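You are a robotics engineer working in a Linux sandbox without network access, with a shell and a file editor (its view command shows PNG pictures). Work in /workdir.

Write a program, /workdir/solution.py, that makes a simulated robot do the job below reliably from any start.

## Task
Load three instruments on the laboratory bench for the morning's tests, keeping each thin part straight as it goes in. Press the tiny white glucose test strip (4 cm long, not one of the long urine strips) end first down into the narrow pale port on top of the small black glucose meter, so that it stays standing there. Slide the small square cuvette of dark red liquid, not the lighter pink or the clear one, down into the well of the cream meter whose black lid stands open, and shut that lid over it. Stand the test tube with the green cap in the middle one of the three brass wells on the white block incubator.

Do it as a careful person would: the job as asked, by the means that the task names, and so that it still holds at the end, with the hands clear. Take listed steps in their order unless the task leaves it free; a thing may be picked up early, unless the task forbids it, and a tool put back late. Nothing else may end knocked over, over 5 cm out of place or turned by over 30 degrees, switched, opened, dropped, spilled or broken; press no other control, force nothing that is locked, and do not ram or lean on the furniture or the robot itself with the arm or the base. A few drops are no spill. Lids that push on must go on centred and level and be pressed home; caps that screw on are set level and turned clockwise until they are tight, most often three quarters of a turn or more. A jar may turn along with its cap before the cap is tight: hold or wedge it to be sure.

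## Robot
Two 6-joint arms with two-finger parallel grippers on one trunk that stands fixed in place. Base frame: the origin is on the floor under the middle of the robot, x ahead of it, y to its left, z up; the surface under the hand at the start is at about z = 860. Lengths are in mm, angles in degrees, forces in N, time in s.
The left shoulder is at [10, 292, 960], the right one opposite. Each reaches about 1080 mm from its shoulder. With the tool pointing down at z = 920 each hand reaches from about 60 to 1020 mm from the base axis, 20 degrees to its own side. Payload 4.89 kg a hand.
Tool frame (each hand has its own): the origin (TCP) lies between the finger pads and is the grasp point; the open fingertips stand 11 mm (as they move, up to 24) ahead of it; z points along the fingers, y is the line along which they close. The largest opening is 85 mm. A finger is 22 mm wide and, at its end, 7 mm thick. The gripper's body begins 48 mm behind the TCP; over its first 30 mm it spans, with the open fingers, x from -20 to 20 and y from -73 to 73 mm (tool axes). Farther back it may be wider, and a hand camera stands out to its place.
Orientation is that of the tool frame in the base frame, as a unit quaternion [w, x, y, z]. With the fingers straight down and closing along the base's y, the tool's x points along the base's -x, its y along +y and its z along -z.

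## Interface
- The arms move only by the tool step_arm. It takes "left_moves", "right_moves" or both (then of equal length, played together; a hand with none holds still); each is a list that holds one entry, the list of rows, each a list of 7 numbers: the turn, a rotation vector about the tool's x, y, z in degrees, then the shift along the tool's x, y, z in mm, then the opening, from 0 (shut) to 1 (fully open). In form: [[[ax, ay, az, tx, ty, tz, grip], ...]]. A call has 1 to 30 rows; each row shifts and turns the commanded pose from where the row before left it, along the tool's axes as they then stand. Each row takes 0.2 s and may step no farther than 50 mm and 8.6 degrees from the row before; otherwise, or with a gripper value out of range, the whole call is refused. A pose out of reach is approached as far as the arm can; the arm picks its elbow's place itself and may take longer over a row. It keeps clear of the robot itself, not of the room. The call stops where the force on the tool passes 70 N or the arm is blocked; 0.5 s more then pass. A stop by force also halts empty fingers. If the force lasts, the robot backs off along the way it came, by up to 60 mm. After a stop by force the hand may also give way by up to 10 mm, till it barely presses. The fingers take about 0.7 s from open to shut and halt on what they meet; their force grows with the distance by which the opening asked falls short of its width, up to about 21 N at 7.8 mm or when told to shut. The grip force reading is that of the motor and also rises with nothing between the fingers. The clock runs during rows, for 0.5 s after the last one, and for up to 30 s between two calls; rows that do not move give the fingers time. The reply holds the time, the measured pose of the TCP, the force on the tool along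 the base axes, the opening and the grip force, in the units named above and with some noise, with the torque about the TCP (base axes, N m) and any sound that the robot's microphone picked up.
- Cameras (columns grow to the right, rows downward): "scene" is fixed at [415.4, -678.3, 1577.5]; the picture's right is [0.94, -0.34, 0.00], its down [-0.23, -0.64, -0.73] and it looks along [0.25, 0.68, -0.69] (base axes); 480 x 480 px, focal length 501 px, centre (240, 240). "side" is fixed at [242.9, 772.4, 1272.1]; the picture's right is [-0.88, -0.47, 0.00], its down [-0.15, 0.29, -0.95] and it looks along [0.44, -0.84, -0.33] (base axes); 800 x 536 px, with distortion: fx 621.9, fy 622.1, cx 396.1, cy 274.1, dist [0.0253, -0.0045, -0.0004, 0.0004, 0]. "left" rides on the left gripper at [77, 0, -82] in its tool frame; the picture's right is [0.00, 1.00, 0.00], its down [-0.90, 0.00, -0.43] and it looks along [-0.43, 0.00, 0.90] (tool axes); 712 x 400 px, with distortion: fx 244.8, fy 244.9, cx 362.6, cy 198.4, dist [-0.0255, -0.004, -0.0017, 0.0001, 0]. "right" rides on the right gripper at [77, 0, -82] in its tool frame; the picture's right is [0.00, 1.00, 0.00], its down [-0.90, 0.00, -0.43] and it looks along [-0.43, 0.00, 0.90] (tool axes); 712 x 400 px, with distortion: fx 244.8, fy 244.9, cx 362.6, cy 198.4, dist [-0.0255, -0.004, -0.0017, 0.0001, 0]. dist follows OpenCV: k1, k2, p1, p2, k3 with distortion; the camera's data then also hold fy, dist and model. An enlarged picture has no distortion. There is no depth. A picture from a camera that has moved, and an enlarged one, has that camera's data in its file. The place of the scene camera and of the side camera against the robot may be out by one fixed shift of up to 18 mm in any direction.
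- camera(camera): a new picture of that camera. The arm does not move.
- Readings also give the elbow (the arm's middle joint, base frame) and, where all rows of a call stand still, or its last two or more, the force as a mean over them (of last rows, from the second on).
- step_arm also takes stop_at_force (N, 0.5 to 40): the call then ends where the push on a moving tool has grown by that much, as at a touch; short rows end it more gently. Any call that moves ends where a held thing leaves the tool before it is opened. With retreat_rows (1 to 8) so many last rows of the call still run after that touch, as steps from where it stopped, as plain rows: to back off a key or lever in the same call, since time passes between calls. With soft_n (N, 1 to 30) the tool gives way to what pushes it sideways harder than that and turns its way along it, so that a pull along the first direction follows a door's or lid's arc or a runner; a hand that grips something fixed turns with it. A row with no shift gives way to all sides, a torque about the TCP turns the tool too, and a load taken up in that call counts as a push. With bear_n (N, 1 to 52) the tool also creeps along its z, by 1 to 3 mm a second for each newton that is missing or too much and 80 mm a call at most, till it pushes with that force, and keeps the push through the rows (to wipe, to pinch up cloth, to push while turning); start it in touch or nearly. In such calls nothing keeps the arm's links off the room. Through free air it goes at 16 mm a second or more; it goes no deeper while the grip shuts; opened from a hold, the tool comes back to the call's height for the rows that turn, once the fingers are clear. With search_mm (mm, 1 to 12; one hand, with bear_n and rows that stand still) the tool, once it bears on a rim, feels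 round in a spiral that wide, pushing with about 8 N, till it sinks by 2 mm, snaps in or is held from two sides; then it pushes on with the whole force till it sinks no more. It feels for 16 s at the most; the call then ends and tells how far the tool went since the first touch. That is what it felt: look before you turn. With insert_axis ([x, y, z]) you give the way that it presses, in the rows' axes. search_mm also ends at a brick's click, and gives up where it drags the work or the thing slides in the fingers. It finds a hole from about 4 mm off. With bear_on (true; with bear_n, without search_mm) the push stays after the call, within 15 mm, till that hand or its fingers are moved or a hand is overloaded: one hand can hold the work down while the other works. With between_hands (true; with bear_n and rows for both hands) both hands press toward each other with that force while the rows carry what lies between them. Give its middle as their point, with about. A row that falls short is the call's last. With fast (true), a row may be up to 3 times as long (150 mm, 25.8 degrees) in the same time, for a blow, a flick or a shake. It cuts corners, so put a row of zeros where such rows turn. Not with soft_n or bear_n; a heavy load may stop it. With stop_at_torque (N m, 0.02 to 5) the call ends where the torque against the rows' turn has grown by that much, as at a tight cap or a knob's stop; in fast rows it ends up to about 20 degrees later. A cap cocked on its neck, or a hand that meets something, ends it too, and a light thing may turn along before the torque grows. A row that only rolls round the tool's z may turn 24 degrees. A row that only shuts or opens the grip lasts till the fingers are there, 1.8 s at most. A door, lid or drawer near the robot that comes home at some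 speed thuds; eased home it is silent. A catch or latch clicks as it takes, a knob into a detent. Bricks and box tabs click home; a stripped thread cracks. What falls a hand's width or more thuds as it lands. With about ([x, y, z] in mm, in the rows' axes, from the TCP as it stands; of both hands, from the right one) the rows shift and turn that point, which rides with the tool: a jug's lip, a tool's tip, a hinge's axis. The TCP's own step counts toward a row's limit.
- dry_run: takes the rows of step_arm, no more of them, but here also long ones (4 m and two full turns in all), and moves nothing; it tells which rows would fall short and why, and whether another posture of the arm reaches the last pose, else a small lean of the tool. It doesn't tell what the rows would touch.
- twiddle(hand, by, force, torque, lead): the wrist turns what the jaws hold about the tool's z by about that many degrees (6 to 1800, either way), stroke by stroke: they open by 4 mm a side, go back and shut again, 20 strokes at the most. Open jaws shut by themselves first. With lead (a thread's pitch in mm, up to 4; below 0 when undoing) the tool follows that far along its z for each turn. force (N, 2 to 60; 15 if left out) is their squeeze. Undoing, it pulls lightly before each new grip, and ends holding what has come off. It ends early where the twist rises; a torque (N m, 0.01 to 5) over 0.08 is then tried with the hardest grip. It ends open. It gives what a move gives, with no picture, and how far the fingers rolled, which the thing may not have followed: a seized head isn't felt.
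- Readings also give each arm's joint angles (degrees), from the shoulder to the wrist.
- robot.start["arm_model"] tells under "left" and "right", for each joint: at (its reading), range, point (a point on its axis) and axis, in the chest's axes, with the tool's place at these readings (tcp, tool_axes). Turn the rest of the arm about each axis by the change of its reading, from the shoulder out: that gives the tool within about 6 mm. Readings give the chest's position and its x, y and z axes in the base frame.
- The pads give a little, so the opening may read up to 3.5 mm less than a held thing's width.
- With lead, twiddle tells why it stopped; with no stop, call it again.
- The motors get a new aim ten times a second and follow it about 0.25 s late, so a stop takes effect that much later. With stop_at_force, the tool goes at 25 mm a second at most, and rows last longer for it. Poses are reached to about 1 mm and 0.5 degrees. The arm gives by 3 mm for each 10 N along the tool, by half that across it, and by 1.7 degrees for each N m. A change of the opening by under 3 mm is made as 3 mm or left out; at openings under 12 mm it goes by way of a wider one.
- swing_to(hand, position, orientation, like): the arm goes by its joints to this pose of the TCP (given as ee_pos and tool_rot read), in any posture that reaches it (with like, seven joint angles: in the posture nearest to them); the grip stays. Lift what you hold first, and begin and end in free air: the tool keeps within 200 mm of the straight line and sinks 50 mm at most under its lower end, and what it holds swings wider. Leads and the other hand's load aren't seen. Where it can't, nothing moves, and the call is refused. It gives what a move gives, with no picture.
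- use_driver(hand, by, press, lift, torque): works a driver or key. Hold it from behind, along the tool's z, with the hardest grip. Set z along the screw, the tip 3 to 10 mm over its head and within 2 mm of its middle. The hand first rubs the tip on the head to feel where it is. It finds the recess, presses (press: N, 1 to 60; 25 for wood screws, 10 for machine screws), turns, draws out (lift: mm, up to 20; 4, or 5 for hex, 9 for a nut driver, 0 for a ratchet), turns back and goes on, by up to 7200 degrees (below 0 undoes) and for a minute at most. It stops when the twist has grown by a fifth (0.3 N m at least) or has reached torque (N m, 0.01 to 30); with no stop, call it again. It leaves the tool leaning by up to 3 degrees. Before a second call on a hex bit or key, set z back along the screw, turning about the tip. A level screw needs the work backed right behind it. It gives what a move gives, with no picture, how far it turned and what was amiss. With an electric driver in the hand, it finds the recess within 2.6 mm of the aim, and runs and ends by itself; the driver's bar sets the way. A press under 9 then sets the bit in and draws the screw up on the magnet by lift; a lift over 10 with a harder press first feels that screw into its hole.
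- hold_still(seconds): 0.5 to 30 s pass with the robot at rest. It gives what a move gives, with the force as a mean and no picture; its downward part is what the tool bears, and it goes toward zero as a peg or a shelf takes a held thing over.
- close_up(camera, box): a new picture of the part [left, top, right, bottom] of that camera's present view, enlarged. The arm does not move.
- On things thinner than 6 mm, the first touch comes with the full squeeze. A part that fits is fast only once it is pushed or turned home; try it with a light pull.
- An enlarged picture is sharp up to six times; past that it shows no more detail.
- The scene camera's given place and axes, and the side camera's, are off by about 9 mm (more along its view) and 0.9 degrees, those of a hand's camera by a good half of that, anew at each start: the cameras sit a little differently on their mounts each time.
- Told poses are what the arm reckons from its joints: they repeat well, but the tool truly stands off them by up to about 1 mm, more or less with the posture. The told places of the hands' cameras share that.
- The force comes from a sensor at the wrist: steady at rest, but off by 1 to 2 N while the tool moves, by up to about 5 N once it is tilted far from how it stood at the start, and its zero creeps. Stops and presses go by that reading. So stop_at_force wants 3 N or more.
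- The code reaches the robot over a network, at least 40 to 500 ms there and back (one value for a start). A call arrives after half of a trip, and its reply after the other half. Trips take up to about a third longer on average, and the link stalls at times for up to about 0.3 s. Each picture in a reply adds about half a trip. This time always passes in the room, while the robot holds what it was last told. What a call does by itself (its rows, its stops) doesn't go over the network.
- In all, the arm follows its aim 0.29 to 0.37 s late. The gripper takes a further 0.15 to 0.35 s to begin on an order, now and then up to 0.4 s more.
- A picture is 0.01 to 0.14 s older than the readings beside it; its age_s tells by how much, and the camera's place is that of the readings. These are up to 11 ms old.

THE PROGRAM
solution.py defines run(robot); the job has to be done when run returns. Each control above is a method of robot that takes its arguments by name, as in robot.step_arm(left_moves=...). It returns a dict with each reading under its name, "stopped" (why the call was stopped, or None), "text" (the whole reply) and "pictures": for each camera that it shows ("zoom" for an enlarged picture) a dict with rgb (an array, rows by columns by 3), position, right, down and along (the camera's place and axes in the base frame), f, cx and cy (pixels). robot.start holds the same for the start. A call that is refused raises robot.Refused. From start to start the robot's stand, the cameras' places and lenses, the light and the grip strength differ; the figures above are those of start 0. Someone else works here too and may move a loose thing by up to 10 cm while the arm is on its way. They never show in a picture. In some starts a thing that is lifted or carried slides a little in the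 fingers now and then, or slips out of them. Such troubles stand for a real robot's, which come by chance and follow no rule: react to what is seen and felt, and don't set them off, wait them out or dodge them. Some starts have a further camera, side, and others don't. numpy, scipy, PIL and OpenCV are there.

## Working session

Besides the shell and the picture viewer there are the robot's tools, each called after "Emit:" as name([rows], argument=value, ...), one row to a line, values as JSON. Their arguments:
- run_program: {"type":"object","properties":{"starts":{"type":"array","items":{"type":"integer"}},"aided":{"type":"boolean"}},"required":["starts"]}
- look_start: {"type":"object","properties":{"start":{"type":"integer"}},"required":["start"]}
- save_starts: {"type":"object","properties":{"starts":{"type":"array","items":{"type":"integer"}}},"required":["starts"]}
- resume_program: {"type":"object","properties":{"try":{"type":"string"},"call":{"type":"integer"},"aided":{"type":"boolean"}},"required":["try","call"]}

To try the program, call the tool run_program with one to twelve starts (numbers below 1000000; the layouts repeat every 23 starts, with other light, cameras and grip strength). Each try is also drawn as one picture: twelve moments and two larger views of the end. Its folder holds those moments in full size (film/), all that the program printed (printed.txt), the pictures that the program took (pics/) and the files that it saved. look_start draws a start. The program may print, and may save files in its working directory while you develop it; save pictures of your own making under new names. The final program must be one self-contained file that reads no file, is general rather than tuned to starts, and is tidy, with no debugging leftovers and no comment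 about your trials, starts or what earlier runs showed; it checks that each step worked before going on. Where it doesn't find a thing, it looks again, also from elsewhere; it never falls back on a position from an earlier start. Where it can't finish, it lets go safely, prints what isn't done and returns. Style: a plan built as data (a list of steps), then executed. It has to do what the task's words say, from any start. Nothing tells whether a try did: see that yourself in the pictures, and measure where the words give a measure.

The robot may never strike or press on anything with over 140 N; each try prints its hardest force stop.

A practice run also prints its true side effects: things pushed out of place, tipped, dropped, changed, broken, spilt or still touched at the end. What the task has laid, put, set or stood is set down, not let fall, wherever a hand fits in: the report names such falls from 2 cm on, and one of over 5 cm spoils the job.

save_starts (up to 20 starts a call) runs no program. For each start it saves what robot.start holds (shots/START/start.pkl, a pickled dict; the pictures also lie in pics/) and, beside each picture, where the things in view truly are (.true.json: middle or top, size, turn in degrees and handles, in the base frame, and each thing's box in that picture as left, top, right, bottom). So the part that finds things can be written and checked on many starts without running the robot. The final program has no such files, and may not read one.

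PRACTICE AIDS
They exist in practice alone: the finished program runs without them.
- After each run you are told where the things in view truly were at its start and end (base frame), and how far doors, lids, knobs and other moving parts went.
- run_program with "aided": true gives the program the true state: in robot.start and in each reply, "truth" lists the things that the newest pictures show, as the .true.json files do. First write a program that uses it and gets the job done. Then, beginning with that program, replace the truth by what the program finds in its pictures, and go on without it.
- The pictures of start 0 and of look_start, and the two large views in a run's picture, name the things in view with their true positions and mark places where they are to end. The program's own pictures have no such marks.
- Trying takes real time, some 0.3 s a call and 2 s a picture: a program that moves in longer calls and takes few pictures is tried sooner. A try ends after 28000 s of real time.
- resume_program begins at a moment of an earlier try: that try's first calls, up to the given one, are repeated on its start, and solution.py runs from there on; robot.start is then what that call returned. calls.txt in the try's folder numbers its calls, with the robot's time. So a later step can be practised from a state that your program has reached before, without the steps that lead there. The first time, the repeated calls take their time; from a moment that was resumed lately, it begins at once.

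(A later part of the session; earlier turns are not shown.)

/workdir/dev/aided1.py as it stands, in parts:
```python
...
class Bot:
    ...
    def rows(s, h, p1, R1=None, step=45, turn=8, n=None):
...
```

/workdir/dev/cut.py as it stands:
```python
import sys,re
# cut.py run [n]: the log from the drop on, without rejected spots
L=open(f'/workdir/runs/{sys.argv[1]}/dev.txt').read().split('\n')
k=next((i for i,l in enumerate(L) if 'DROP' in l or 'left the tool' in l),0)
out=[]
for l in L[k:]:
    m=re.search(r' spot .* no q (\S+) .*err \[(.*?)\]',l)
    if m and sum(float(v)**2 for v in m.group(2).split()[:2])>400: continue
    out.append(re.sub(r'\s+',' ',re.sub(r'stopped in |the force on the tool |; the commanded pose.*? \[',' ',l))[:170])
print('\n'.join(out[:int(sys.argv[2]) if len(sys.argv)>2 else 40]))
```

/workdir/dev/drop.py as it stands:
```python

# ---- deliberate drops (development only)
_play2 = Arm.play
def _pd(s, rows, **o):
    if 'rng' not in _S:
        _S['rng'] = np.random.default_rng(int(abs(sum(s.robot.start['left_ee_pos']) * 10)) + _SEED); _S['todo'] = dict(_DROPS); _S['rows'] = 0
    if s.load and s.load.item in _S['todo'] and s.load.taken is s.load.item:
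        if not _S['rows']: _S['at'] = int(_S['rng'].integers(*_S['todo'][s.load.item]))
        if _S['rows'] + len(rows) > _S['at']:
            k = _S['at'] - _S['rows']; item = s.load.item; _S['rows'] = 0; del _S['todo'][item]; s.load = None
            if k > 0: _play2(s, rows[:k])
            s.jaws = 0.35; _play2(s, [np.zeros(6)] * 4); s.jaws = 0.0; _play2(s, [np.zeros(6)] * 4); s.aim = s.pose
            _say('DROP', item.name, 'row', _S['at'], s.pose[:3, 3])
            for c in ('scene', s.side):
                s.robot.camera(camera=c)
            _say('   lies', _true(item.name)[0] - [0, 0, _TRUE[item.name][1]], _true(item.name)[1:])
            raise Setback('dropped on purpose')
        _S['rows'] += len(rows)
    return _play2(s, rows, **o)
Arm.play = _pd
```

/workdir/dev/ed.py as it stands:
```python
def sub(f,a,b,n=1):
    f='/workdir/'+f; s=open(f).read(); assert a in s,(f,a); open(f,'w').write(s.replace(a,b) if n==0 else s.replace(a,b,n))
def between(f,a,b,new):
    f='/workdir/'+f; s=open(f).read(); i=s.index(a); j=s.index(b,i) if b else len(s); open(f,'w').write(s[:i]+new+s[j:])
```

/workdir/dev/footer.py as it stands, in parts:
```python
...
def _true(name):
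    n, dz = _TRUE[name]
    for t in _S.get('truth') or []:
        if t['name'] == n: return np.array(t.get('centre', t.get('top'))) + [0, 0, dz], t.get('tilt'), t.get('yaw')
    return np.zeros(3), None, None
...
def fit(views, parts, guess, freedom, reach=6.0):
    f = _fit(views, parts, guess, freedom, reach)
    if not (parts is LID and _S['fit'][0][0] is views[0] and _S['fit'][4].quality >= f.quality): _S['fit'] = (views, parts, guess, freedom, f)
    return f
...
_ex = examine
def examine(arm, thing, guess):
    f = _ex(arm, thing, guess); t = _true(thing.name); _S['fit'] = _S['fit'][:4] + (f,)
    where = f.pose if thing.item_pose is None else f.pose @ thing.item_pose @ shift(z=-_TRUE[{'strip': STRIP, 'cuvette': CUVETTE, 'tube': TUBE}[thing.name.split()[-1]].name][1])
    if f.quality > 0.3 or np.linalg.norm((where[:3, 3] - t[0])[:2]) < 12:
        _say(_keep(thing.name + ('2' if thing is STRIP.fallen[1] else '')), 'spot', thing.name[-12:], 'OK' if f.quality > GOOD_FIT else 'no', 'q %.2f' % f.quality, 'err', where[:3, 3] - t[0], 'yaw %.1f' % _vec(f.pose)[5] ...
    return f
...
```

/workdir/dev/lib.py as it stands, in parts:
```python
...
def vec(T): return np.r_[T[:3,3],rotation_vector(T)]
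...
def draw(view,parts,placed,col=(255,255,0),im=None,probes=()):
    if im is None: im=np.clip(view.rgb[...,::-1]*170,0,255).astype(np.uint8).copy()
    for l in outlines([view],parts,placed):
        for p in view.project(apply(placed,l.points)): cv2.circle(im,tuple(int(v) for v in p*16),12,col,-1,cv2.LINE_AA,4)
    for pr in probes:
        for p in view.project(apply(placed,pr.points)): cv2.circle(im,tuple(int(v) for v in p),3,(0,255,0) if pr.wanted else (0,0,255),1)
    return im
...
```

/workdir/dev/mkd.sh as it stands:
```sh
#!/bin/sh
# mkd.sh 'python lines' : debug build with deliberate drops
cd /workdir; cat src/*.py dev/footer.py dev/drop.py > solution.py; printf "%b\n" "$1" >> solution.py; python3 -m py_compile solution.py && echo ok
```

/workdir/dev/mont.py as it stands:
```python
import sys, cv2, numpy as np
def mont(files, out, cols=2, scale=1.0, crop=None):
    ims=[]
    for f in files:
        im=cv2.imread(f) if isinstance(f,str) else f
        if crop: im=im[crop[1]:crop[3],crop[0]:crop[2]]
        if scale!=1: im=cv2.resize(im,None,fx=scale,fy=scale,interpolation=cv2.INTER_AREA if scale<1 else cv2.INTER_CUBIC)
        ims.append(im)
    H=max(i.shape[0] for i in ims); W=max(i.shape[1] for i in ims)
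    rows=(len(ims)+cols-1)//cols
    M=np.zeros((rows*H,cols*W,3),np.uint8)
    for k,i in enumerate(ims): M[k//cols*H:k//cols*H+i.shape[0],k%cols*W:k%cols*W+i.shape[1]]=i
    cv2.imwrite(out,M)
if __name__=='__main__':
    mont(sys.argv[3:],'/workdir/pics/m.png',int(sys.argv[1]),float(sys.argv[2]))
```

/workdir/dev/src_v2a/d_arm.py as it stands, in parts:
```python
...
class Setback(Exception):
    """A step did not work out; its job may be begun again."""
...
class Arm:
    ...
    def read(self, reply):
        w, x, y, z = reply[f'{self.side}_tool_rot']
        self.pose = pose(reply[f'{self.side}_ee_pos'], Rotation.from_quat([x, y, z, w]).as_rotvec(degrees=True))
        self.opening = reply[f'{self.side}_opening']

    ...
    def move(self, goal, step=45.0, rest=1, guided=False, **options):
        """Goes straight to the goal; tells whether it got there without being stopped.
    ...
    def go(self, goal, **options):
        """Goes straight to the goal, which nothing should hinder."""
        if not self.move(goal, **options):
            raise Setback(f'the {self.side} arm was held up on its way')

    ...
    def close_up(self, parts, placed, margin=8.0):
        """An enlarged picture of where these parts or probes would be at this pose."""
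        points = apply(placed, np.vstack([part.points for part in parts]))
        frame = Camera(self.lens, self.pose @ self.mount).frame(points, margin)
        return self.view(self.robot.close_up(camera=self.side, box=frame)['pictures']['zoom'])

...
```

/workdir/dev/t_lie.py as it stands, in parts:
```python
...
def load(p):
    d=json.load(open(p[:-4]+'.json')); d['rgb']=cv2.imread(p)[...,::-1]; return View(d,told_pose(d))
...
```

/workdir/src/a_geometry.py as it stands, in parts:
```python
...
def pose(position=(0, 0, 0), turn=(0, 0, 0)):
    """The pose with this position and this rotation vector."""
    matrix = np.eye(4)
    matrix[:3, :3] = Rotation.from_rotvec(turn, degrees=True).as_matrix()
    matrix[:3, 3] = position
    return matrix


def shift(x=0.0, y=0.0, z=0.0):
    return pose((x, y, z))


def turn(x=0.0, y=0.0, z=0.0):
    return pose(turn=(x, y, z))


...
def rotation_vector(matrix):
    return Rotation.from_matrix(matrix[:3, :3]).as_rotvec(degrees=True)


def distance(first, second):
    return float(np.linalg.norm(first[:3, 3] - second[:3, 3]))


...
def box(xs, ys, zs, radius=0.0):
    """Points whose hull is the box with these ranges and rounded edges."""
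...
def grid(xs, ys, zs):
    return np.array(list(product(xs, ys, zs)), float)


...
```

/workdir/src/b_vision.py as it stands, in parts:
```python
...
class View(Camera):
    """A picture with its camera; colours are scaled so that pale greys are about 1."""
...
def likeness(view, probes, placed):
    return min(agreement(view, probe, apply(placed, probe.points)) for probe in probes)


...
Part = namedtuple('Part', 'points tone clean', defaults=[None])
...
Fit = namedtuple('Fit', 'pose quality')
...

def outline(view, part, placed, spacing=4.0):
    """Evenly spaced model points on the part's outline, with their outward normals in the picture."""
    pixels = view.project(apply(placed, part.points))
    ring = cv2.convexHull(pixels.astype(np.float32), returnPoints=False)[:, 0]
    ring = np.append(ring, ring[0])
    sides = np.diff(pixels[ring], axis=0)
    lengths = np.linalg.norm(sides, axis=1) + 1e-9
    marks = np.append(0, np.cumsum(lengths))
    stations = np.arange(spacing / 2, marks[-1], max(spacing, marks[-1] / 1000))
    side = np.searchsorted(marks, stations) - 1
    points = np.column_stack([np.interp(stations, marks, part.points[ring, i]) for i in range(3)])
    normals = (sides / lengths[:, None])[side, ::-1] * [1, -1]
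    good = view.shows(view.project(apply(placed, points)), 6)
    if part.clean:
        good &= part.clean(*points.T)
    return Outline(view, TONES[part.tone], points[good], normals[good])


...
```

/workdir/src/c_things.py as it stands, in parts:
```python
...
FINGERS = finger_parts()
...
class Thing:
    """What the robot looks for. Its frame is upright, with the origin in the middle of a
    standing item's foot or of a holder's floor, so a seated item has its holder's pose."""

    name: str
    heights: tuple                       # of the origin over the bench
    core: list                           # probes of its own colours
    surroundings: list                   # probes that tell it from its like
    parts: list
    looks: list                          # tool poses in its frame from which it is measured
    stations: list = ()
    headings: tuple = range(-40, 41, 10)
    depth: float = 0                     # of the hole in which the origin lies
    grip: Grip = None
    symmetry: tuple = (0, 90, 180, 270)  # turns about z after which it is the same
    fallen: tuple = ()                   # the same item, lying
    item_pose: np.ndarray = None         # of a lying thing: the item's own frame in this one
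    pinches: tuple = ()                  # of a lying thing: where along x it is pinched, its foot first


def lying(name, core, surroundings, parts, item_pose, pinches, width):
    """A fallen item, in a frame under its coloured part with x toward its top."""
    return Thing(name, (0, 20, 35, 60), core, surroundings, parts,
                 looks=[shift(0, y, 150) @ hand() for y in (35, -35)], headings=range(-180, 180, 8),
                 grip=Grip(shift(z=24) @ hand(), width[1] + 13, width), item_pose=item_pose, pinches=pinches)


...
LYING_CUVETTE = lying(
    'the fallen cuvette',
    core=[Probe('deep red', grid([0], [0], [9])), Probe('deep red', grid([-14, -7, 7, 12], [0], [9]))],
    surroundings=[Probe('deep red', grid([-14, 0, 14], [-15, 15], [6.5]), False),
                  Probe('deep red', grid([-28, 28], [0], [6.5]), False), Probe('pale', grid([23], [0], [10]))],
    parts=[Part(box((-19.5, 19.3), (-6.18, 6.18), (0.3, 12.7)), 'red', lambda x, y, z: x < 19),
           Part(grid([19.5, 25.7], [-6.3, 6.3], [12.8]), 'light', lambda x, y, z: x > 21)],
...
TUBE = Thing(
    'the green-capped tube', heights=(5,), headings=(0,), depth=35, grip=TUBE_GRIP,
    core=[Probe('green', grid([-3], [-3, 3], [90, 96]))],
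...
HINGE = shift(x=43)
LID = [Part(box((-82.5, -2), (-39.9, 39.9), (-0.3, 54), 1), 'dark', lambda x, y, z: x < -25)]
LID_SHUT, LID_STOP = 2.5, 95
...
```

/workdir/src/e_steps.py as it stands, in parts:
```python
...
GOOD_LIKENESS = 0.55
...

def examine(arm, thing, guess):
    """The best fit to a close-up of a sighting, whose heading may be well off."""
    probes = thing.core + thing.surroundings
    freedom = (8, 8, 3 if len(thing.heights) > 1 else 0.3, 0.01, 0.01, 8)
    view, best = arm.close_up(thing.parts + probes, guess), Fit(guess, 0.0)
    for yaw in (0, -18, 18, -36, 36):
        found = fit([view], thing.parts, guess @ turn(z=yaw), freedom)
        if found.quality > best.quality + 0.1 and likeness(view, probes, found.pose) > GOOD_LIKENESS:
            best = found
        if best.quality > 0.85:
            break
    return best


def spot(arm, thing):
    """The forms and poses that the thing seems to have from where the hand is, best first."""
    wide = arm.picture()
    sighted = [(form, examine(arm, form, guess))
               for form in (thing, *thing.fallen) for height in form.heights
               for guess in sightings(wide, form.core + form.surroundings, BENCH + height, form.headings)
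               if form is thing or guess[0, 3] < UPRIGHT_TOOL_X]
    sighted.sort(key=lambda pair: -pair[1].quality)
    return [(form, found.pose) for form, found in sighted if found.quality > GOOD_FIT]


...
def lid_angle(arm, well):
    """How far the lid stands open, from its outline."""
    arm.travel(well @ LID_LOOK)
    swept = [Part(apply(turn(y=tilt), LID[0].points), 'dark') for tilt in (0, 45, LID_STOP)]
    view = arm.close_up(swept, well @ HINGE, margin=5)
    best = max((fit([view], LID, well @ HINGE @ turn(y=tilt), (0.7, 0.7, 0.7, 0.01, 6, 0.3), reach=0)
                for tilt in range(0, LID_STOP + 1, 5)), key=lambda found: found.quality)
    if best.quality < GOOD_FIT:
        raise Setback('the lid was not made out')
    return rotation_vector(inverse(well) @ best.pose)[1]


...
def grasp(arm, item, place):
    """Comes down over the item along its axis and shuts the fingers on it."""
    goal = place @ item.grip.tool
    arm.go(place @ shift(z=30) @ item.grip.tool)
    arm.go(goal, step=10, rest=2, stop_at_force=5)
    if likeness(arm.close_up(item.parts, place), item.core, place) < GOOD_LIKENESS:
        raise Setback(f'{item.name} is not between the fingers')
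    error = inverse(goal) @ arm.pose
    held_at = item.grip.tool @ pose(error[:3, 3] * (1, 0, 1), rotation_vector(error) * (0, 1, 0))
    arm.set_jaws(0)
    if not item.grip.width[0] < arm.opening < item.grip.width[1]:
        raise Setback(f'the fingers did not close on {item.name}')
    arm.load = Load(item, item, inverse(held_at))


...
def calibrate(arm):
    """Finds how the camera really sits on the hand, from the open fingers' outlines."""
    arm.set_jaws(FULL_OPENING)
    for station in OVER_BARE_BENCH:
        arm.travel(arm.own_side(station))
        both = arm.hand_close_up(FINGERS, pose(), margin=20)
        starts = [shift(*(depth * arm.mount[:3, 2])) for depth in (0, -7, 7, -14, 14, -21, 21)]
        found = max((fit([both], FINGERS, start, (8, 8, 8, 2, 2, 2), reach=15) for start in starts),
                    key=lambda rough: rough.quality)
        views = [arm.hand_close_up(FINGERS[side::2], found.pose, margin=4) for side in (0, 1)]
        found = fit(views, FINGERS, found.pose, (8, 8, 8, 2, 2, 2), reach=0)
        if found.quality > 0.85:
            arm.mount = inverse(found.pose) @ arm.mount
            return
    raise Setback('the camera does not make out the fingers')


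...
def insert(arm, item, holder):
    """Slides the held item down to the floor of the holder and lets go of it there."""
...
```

View /workdir/pics/m.png

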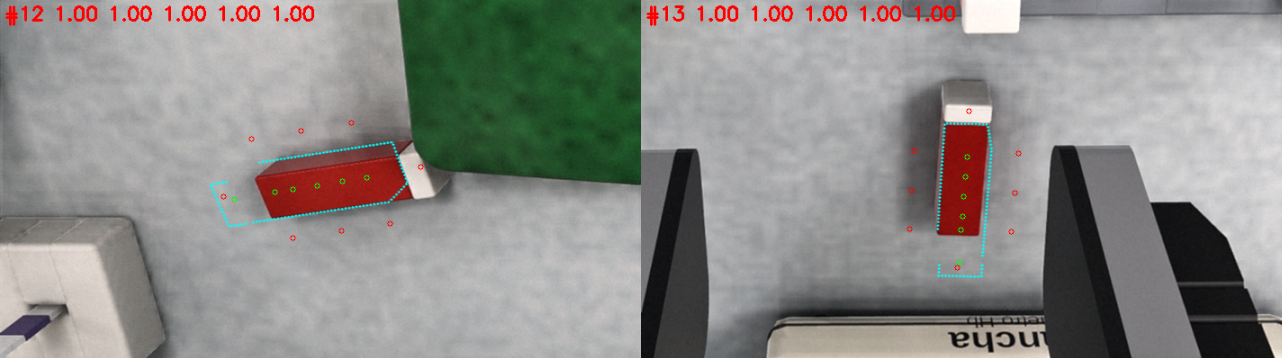

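```bash
cd /workdir && python3 - <<'E'
import sys; sys.path.insert(0,'dev')
from ed import *
sub('src/c_things.py','''    depth: float = 0  ''','''    misjudged: tuple = (0, -18, 18, -36, 36)  # by how much a sighting's heading may be off
    depth: float = 0  ''')
sub('src/c_things.py','headings=range(-180, 180, 8),\n','headings=range(-180, 180, 8), misjudged=(0, 180),\n')
sub('src/c_things.py',"headings=(0,), depth=35","headings=(0,), misjudged=(0,), depth=35")
sub('src/e_steps.py','for yaw in (0, -18, 18, -36, 36):','for yaw in thing.misjudged:')
E
cd dev; cat > t_lc.py <<'E'
from lib import *
ims=[]
for d,ids in (('027_start2',(12,16,20,33)),('027_start3',(13,16,20,25))):
    F=pickle.load(open(f'/workdir/runs/{d}/fits.pkl','rb'))
    for i in ids:
        e=F[i]; v=View(*e['views'][0]); th=LYING_CUVETTE
        g=e['guess'] if i not in (16,20) or 1 else e['pose']
        r=[fit([v],th.parts,g@turn(z=y),(8,8,3,.01,.01,8)) for y in (0,180)]
        print(d,i,[(round(f.quality,2),vec(f.pose@th.item_pose@shift(z=23))[:3]) for f in r]); ims.append(draw(v,th.parts,r[1].pose))
mont(ims,'/workdir/pics/m.png',4,.6)
E
python3 t_lc.py
```

```text
027_start2 12 [(0.14, array([ 605.02, -296.79,  865.9 ])), (0.14, array([ 601.01, -292.53,  865.91]))]
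027_start2 16 [(0.53, array([ 603.29, -308.12,  847.43])), (0.49, array([ 602.58, -303.05,  847.87]))]
027_start2 20 [(0.06, array([ 610.07, -299.78,  866.73])), (0.08, array([ 607.56, -293.53,  866.66]))]
027_start2 33 [(0.12, array([ 612.37, -307.73,  866.29])), (0.12, array([ 599.87, -299.36,  865.53]))]
027_start3 13 [(0.14, array([701.71, -94.75, 867.24])), (0.12, array([ 688.08, -110.47,  866.24]))]
027_start3 16 [(0.13, array([690.13, -98.89, 866.21])), (0.13, array([ 687.07, -109.14,  866.02]))]
027_start3 20 [(0.76, array([ 694.17, -103.04,  864.35])), (0.53, array([ 688.85, -106.52,  847.63]))]
027_start3 25 [(0.08, array([693.9 , -99.54, 866.46])), (0.13, array([ 686.55, -107.62,  866.34]))]
```

View /workdir/pics/m.png

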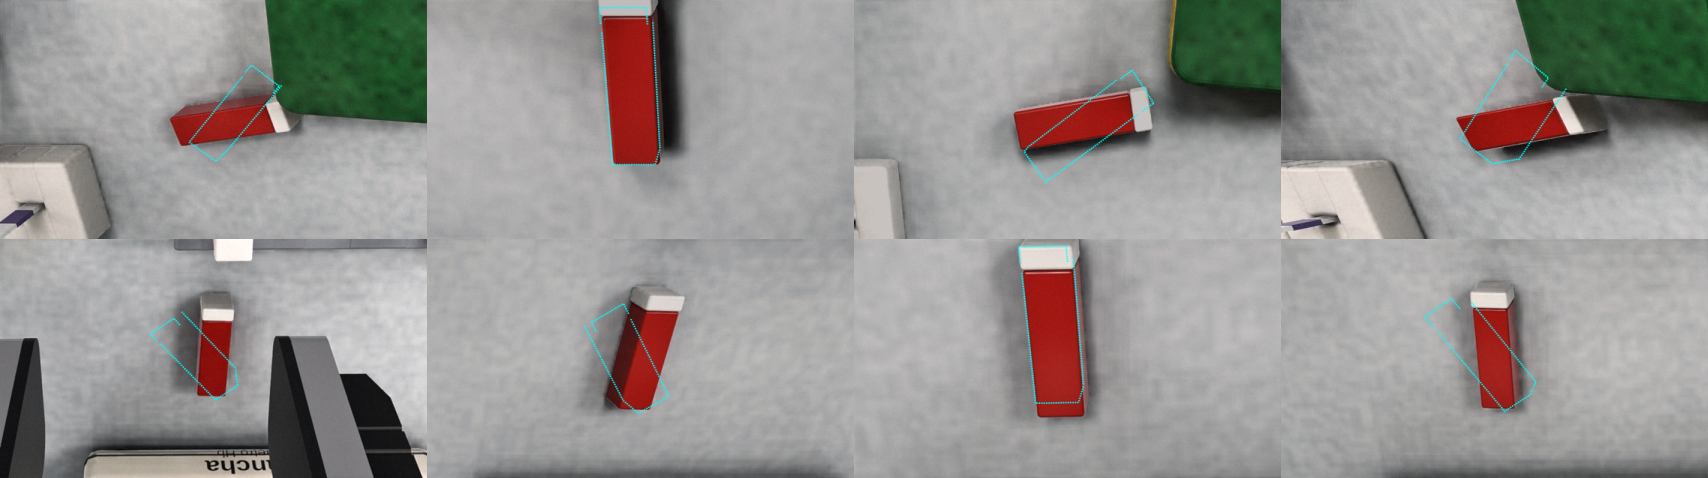

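```bash
cd /workdir/dev; cat > t_lc.py <<'E'
from lib import *
ims=[]
for d,ids,c,yaw in (('027_start2',(12,16,20,33),(605,-295,866.3),99.2),('027_start3',(13,16,20,25),(684,-102,866.3),177.7)):
    F=pickle.load(open(f'/workdir/runs/{d}/fits.pkl','rb'))
    for i in ids:
        e=F[i]; v=View(*e['views'][0]); th=LYING_CUVETTE
        g=shift(*c[:2],860)@turn(z=yaw)@shift(x=-3)
        r=[fit([v],th.parts,g@turn(z=y),(8,8,z,.01,.01,8)) for y,z in ((180,3),(0,3),(0,.3))]
        print(d,i,[(round(f.quality,2),vec(f.pose@th.item_pose@shift(z=23))[:3]-c) for f in r]); ims.append(draw(v,th.parts,g))
mont(ims,'/workdir/pics/m.png',4,.6)
E
python3 t_lc.py
```

```text
027_start2 12 [(0.71, array([  3.75, -13.66,  -3.74])), (1.0, array([ 0.84, -0.45, -1.63])), (1.0, array([0.07, 0.51, 0.15]))]
027_start2 16 [(0.76, array([ 1.31, -8.61, -1.04])), (0.97, array([-0.02, -0.47, -1.  ])), (0.97, array([0.08, 0.02, 0.14]))]
027_start2 20 [(0.8, array([ 2.06, -5.74, -6.57])), (0.72, array([ 0.47, -0.1 ,  0.03])), (0.71, array([ 0.46, -0.1 ,  0.21]))]
027_start2 33 [(0.69, array([  1.88, -11.03,  -1.75])), (1.0, array([ 0.36, -0.9 , -1.25])), (1.0, array([0.22, 0.36, 0.15]))]
027_start3 13 [(0.59, array([13.06,  0.44,  3.16])), (0.7, array([ 0.57, -0.12,  0.22])), (0.7, array([ 0.58, -0.12,  0.2 ]))]
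027_start3 16 [(0.69, array([11.39,  1.73, -4.39])), (1.0, array([ 1.26,  0.46, -1.56])), (1.0, array([ 0.64, -0.51,  0.14]))]
027_start3 20 [(0.76, array([ 9.94, -0.88, -1.07])), (0.98, array([ 0.54, -0.22,  0.63])), (0.98, array([ 0.65, -0.29,  0.26]))]
027_start3 25 [(0.76, array([11.33, -1.01, -2.06])), (0.99, array([ 0.85, -0.11, -0.08])), (0.98, array([ 0.75, -0.04,  0.19]))]
```

View /workdir/pics/m.png

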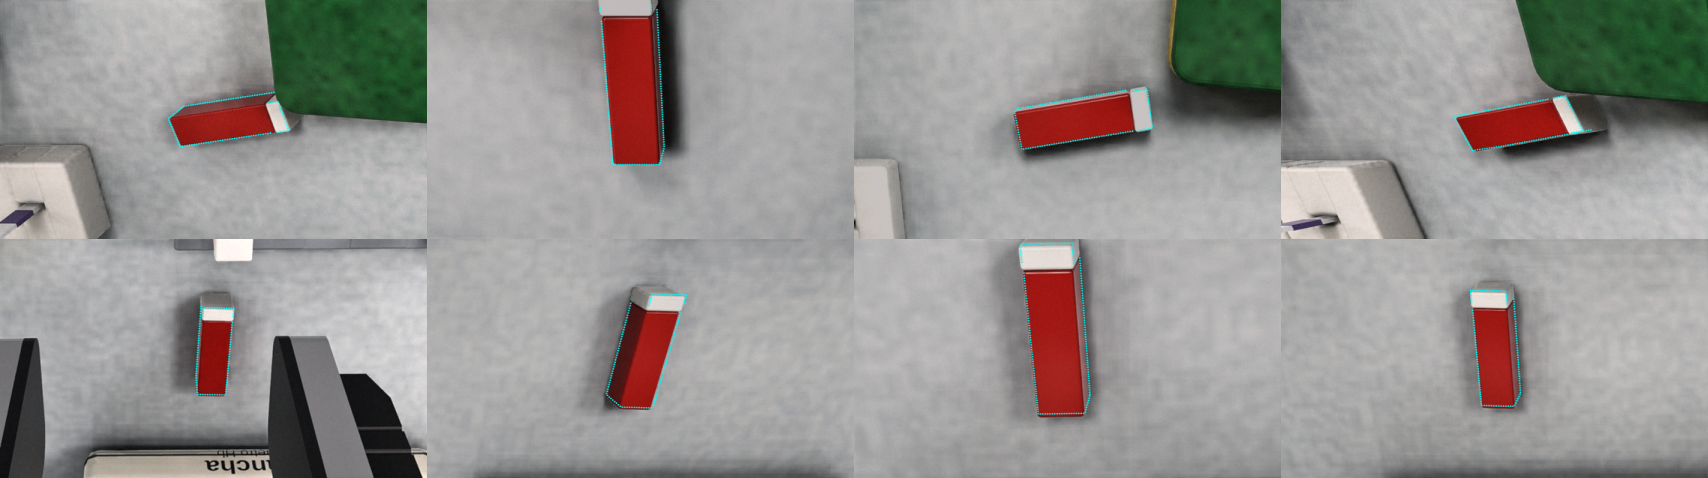

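```bash
cd /workdir && python3 - <<'E'
import sys; sys.path.insert(0,'dev')
from ed import *
sub('src/c_things.py',"Part(box((-19.5, 19.3), (-6.18, 6.18), (0.3, 12.7)), 'red', lambda x, y, z: x < 19)","Part(grid([-19.5, 19.3], [-6.1, 6.1], [12.7]), 'red')")
E
cd dev; python3 t_lc.py | cut -c1-160
```

```text
027_start2 12 [(0.83, array([ 0.1 , -4.67,  1.7 ])), (0.99, array([-0.49,  0.95,  0.91])), (0.99, array([-0.18,  0.6 ,  0.22]))]
027_start2 16 [(0.84, array([ 1.11, -5.38,  1.5 ])), (1.0, array([0.11, 0.75, 1.54])), (1.0, array([-0.04,  0.38,  0.28]))]
027_start2 20 [(0.82, array([ 0.78, -5.98,  3.37])), (0.96, array([-0.11,  0.  ,  2.56])), (0.96, array([ 0.1 , -0.01,  0.29]))]
027_start2 33 [(0.82, array([ 1.18, -5.04,  0.77])), (0.99, array([0.24, 0.52, 0.24])), (0.99, array([0.25, 0.49, 0.2 ]))]
027_start3 13 [(0.87, array([ 5.84, -0.44,  1.27])), (0.98, array([-0.05, -0.15,  0.97])), (0.98, array([ 0.49, -0.07,  0.22]))]
027_start3 16 [(0.85, array([ 5.72, -2.36,  2.45])), (1.0, array([ 0.16, -1.33,  1.18])), (1.0, array([ 0.5 , -0.77,  0.23]))]
027_start3 20 [(0.83, array([5.71, 0.02, 3.01])), (0.98, array([0.09, 0.02, 1.8 ])), (0.92, array([ 0.53, -0.24,  0.39]))]
027_start3 25 [(0.83, array([5.87, 0.44, 2.61])), (0.99, array([0.13, 0.43, 1.68])), (0.99, array([0.62, 0.05, 0.25]))]
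```

```bash
cd /workdir && python3 - <<'E'
import sys; sys.path.insert(0,'dev')
from ed import *
between('src/e_steps.py','def examine(','def spot(','''def examine(arm, thing, guess):
    """The best fit to a close-up of a sighting, whose heading may be well off."""
    probes = thing.core + thing.surroundings
    freedom = (8, 8, 3 if len(thing.heights) > 1 else 0.3, 0.01, 0.01, 8)
    view = arm.close_up(thing.parts + probes, guess)
    fits = [fit([view], thing.parts, guess @ turn(z=yaw), freedom) for yaw in thing.misjudged]
    return best_of([found for found in fits if likeness(view, probes, found.pose) > GOOD_LIKENESS
                    and abs(rotation_vector(found.pose)[2]) < max(thing.headings) + 10])


''')
sub('src/b_vision.py','''def outline(view''','''def best_of(fits):
    return max(fits, key=lambda found: found.quality, default=Fit(None, 0.0))


def outline(view''')
sub('src/e_steps.py','''    best = max((fit([view], LID, well @ HINGE @ turn(y=tilt), (0.7, 0.7, 0.7, 0.01, 6, 0.3), reach=0)
                for tilt in range(0, LID_STOP + 1, 5)), key=lambda found: found.quality)''','''    best = best_of(fit([view], LID, well @ HINGE @ turn(y=tilt), (0.7, 0.7, 0.7, 0.01, 6, 0.3), reach=0)
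                   for tilt in range(0, LID_STOP + 1, 5))''')
sub('src/e_steps.py','''        found = max((fit([both], FINGERS, start, (8, 8, 8, 2, 2, 2), reach=15) for start in starts),
                    key=lambda rough: rough.quality)''','''        found = best_of(fit([both], FINGERS, start, (8, 8, 8, 2, 2, 2), reach=15) for start in starts)''')
sub('src/e_steps.py','''    arm.go(goal, step=10, rest=2, stop_at_force=5)
    if likeness''','''    arm.move(goal, step=10, rest=2, stop_at_force=5)
    if distance(arm.pose, goal) > 7:
        raise Setback(f'there is no room for the hand at {item.name}')
    if likeness''')
sub('dev/footer.py',"f = _ex(arm, thing, guess); t = _true(thing.name); _S['fit'] = _S['fit'][:4] + (f,)","f = _ex(arm, thing, guess); t = _true(thing.name)\n    if f.pose is None: return f\n    _S['fit'] = _S['fit'][:2] + (guess, None, f)")
E
dev/mkd.sh '_SEED=0; _DROPS={CUVETTE:(9,14)}; PLAN[:]=PLAN[:2]+PLAN[3:5]'
```

```text
ok
```

Emit:
run_program(starts=[2,3], aided=true)

```text
start 2: the program ran to its end; ended at 302 s after 173 calls; force stops 0; side effects: none; picture: runs/028_start2/film.png
truly, at the start (base frame, mm): glucose strip middle [640.0, -380.0, 884.0], turned -90.0 degrees; glucose meter strip port top [560.0, -420.0, 920.0], turned -90.0 degrees; sample cuvette middle [560.0, -60.0, 888.0], turned -90.0 degrees; haemoglobin meter cuvette well top [855.0, -80.0, 932.0], turned -90.0 degrees; haemoglobin meter lid middle [936.0, -80.0, 977.0], turned to 95.0 degrees (shut 0.0, open 95.0); reagent tube middle [550.0, 450.0, 915.0], turned -90.0 degrees; block incubator middle well top [855.0, 150.0, 948.0], turned -90.0 degrees; sponge middle [550.0, -230.0, 876.0]; control cuvette middle [560.0, -100.0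, 888.0], turned -90.0 degrees; strip canister middle [840.0, -165.0, 1382.0], turned -88.0 degrees; cuvette stand middle [560.0, -60.0, 870.0], turned -90.0 degrees; strip canister middle [839.0, -96.0, 1382.0], turned -79.0 degrees; haemoglobin meter read key middle [719.0, -125.0, 902.0], slid to -0.0 (shut 0.0, open 2.0); blank cuvette middle [560.0, -20.0, 888.0], turned -90.0 degrees; glucose meter middle [545.0, -420.0, 897.0], turned -90.0 degrees; label printer print key middle [750.0, -350.0, 937.0], slid to -0.0 (shut 0.0, open 2.0)
truly, at the end (base frame, mm): glucose strip middle [640.0, -380.0, 884.0], turned -90.0 degrees; glucose meter strip port top [560.0, -420.0, 920.0], turned -90.0 degrees; sample cuvette middle [854.0, -80.0, 955.0], turned -90.0 degrees; haemoglobin meter cuvette well top [855.0, -80.0, 932.0], turned -90.0 degrees; haemoglobin meter lid middle [850.0, -80.0, 966.0], turned to -0.0 degrees (shut 0.0, open 95.0); reagent tube middle [550.0, 450.0, 915.0], turned -90.0 degrees; block incubator middle well top [855.0, 150.0, 948.0], turned -90.0 degrees; haemoglobin meter zero key middle [719.0, -80.0, 902.0], slid to -0.0 (shut 0.0, open 2.0); haemoglobin meter middle [800.0, -80.0, 906.0], turned -90.0 degrees; haemoglobin meter read key middle [719.0, -125.0, 902.0], slid to -0.0 (shut 0.0, open 2.0); haemoglobin meter power switch middle [719.0, -30.0, 903.0], turned to -0.0 degrees (shut 0.0, open 24.0); haemoglobin meter plug middle [988.0, -140.0, 1050.0], turned -90.0 degrees; block incubator heat dial middle [718.0, 108.0, 919.0], turned to 0.0 degrees (shut 0.0, open 90.0); haemoglobin meter cord middle [960.0, -139.0, 913.0]; label printer lid middle [846.0, -310.0, 960.0], turned to -0.0 degrees (shut 0.0, open 95.0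); block incubator plug middle [988.0, 80.0, 1050.0], turned -90.0 degrees
truly, parts that move: haemoglobin meter lid turns from 0 (shut) to 95 (open) degrees: 95 at the start, -0 to 95 on the way, -0 at the end; haemoglobin meter read key slides from 0 (shut) to 2 (open) mm: -0 at the start, -0 to -0 on the way, -0 at the end; label printer print key slides from 0 (shut) to 2 (open) mm: -0 at the start, -0 to -0 on the way, -0 at the end; haemoglobin meter zero key slides from 0 (shut) to 2 (open) mm: -0 at the start, -0 to -0 on the way, -0 at the end; haemoglobin meter power switch turns from 0 (shut) to 24 (open) degrees: -0 at the start, -0 to -0 on the way, -0 at the end; label printer lid turns from 0 (shut) to 95 (open) degrees: -0 at the start, -0 to -0 on the way, -0 at the end; block incubator heat dial turns from 0 (shut) to 90 (open) degrees: 0 at the start, 0 to 0 on the way, 0 at the end; label printer power switch turns from 0 (shut) to 24 (open) degrees: -0 at the start, -0 to -0 on the way, -0 at the end
Setback: dropped on purpose.
Setback: the fallen cuvette had to be moved into the open.
All three instruments are loaded and the lid is shut.

start 3: the program ran to its end; ended at 255 s after 156 calls; force stops 0; side effects: none; picture: runs/028_start3/film.png
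truly, at the start (base frame, mm): glucose strip middle [690.0, -380.0, 884.0], turned -90.0 degrees; glucose meter strip port top [610.0, -420.0, 920.0], turned -90.0 degrees; sample cuvette middle [610.0, -60.0, 888.0], turned -90.0 degrees; haemoglobin meter cuvette well top [905.0, -80.0, 932.0], turned -90.0 degrees; haemoglobin meter lid middle [986.0, -80.0, 977.0], turned to 95.0 degrees (shut 0.0, open 95.0); reagent tube middle [600.0, 450.0, 915.0], turned -90.0 degrees; block incubator middle well top [905.0, 150.0, 948.0], turned -90.0 degrees; blood tube middle [580.0, 200.0, 915.0], turned -90.0 degrees; blood tube middle [620.0, 160.0, 915.0], turned -90.0 degrees; sponge middle [600.0, -230.0, 876.0]; blood tube middle [620.0, 240.0, 915.0], turned -90.0 degrees; blood tube middle [580.0, 280.0, 915.0], turned -90.0 degrees; sample rack middle [600.0, 220.0, 885.0], turned -90.0 degrees; glucose meter middle [595.0, -420.0, 897.0], turned -90.0 degrees; control cuvette middle [610.0, -100.0, 888.0], turned -90.0 degrees; blank cuvette middle [610.0, -20.0, 888.0], turned -90.0 degrees
truly, at the end (base frame, mm): glucose strip middle [690.0, -380.0, 884.0], turned -90.0 degrees; glucose meter strip port top [610.0, -420.0, 920.0], turned -90.0 degrees; sample cuvette middle [905.0, -81.0, 955.0], turned -90.0 degrees; haemoglobin meter cuvette well top [905.0, -80.0, 932.0], turned -90.0 degrees; haemoglobin meter lid middle [900.0, -80.0, 966.0], turned to -0.0 degrees (shut 0.0, open 95.0); reagent tube middle [600.0, 450.0, 915.0], turned -90.0 degrees; block incubator middle well top [905.0, 150.0, 948.0], turned -90.0 degrees; haemoglobin meter zero key middle [769.0, -81.0, 902.0], slid to -0.0 (shut 0.0, open 2.0); haemoglobin meter middle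 [850.0, -80.0, 906.0], turned -90.0 degrees; haemoglobin meter read key middle [769.0, -126.0, 902.0], slid to -0.0 (shut 0.0, open 2.0); haemoglobin meter power switch middle [769.0, -31.0, 903.0], turned to -0.0 degrees (shut 0.0, open 24.0); haemoglobin meter plug middle [1038.0, -140.0, 1050.0], turned -90.0 degrees; block incubator heat dial middle [768.0, 108.0, 919.0], turned to 0.0 degrees (shut 0.0, open 90.0); haemoglobin meter cord middle [1010.0, -139.0, 913.0]; label printer lid middle [896.0, -310.0, 960.0], turned to -0.0 degrees (shut 0.0, open 95.0); block incubator plug middle [1038.0, 80.0, 1050.0], turned -90.0 degrees
truly, parts that move: haemoglobin meter lid turns from 0 (shut) to 95 (open) degrees: 95 at the start, 0 to 95 on the way, -0 at the end; haemoglobin meter read key slides from 0 (shut) to 2 (open) mm: -0 at the start, -0 to -0 on the way, -0 at the end; haemoglobin meter zero key slides from 0 (shut) to 2 (open) mm: -0 at the start, -0 to -0 on the way, -0 at the end; haemoglobin meter power switch turns from 0 (shut) to 24 (open) degrees: -0 at the start, -0 to -0 on the way, -0 at the end; label printer print key slides from 0 (shut) to 2 (open) mm: -0 at the start, -0 to -0 on the way, -0 at the end; label printer lid turns from 0 (shut) to 95 (open) degrees: -0 at the start, -0 to -0 on the way, -0 at the end; block incubator heat dial turns from 0 (shut) to 90 (open) degrees: 0 at the start, 0 to 0 on the way, 0 at the end; label printer power switch turns from 0 (shut) to 24 (open) degrees: -0 at the start, -0 to -0 on the way, -0 at the end
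Setback: dropped on purpose.
All three instruments are loaded and the lid is shut.
```

```bash
cd /workdir; cp -r src dev/src_v2b; python3 dev/cut.py 028_start2 60 | grep -v " spot "; grep "thud\|heard" runs/028_start*/dev.txt | cut -c1-150
```

```text
 74.2 DROP the dark red cuvette row 11 [ 618.3 -74.4 1049.6]
 74.2 lies [605. -67. 866.] (90, -175.0)
 83.2 #8 glance red cuvette 1 no q 0.00 like [0.] err [249.66 -13.39 88.19] yaw 0.1
 91.1 #9 measure red cuvette 1 no q 0.11 like [0.] err [-38.36 0.85 23.47] yaw 2.2
 104.7 #15 measure llen cuvette 1 OK q 0.97 like [1.] err [ 0.93 -0.13 -0.74] yaw 5.1
 107.2 #16 measure llen cuvette 2 OK q 0.98 like [1. 1.] err [ 0.57 -0.12 -0.41] yaw 5.2
 116.1 call 79 STOP row 11 (right hand): changed by as much as was asked 589.6, -68.5, 903.0] [0.0, -0.2, 1.7] 28.0 []
 127.7 call 83 STOP row 11 (right hand): changed by as much as was asked 608.6, -66.8, 883.1] [-0.2, -0.6, 0.7] 28.0 []
 143.8 call 91 STOP row 5 (right hand): changed by as much as was asked 436.4, -299.6, 884.2] [-0.4, -0.7, 1.4] 12.4 []
 143.8 lower False [0.4 0.34 0.2 ]
 145.4 call 92 STOP row 3 (right hand): changed by as much as was asked 436.4, -299.6, 884.2] [-0.3, -0.4, 1.1] 12.4 []
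 159.2 #17 glance red cuvette 1 no q 0.00 like [0.] err [421.66 219.61 88.19] yaw 0.1
 167.3 #18 measure llen cuvette 1 OK q 0.99 like [1.] err [-1.66 0.71 3.35] yaw -0.4
 169.7 #19 measure llen cuvette 2 OK q 0.87 like [1. 1.] err [-0.01 0.23 0.15] yaw -0.3
 181.9 call 111 STOP row 10 (right hand): changed by as much as was asked 417.9, -300.3, 883.3] [0.2, -0.6, 1.0] 28.4 []
 200.2 #20 glance red cuvette 1 OK q 1.00 like [1.] err [ -0.55 -15.53 7.23] yaw 0.1
 219.6 #21 measure meter's well 1 OK q 0.97 like [1.] err [-0.73 -0.79 -0.56] yaw -0.2
 222.1 #22 measure meter's well 2 OK q 0.97 like [1. 1.] err [-0.72 -0.68 -0.67] yaw -0.2
 225.5 #23 measure meter's well 3 OK q 0.97 like [1. 1. 1.] err [-0.94 -0.79 -0.52] yaw -0.2
 225.5 #24 load q 0.97 moved [-0.06 0.06 -0.77 0.04 -0.09 -0. ] err [-1.28 -0.37 -0.27] tilt 0 open 12.8
 232.3 lower True [-0.73 0.15 13.41]
 235.2 call 139 STOP row 10 (left hand): changed by as much as was asked 847.8, -80.7, 982.1] [-0.4, -0.7, 1.0] 12.8 []
 240.4 #25 glance red cuvette 1 OK q 0.99 like [1.] err [-0.46 -0.4 0.47] yaw -0.6
 256.2 #26 glance meter's well 1 OK q 1.00 like [1.] err [-0.48 -0.35 -0.81] yaw -0.0
 260.0 #27 lid 94.14407661208816
 301.4 #28 lid -0.2662092929871867

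runs/028_start2/dev.txt:  71.8    call 49 STOP  [618.3, -74.4, 1049.6] [-0.6, 0.0, 0.4] 29.6 ['heard: thud, thud']
```

View /workdir/runs/028_start3/film.png

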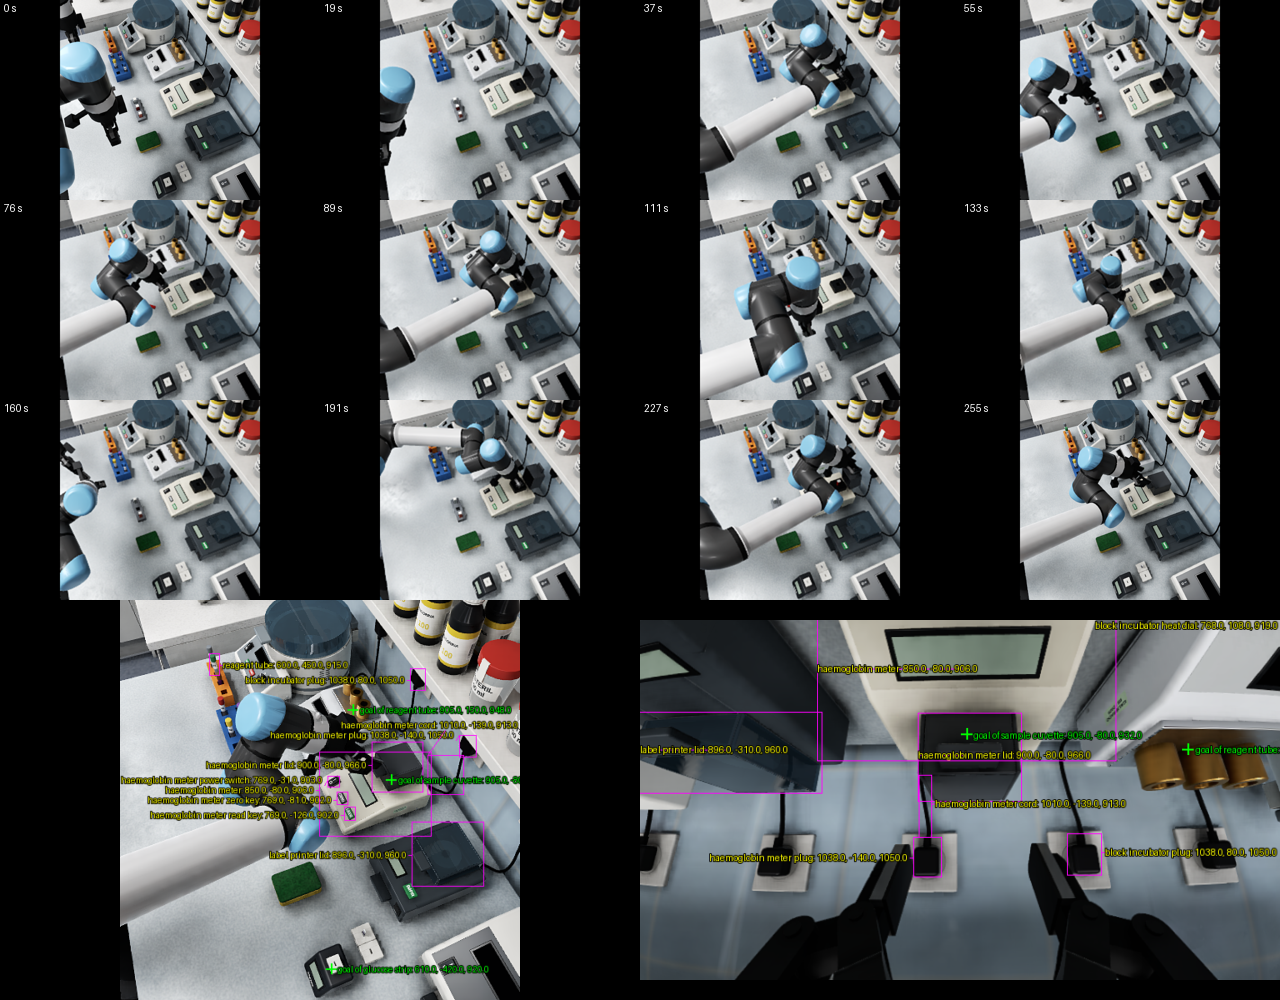

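```bash
cd /workdir && python3 - <<'E'
import sys; sys.path.insert(0,'dev')
from ed import *
sub('dev/drop.py','''            if k > 0: _play2(s, rows[:k])
            s.jaws = 0.35; _play2(s, [np.zeros(6)] * 4); s.jaws''','''            rr = (list(rows) + [np.zeros(6)] * 4)[:k + 4]
            s.read(s.robot.step_arm(**{s.side + '_moves': [[[*map(float, r), 0.0 if i < k else 0.3] for i, r in enumerate(rr)]]})); s.jaws''')
E
dev/mkd.sh '_SEED=1; _DROPS={STRIP:(7,11)}; PLAN[:]=PLAN[:3]; ATTEMPTS=5; SEARCHES=1'
```

```text
ok
```

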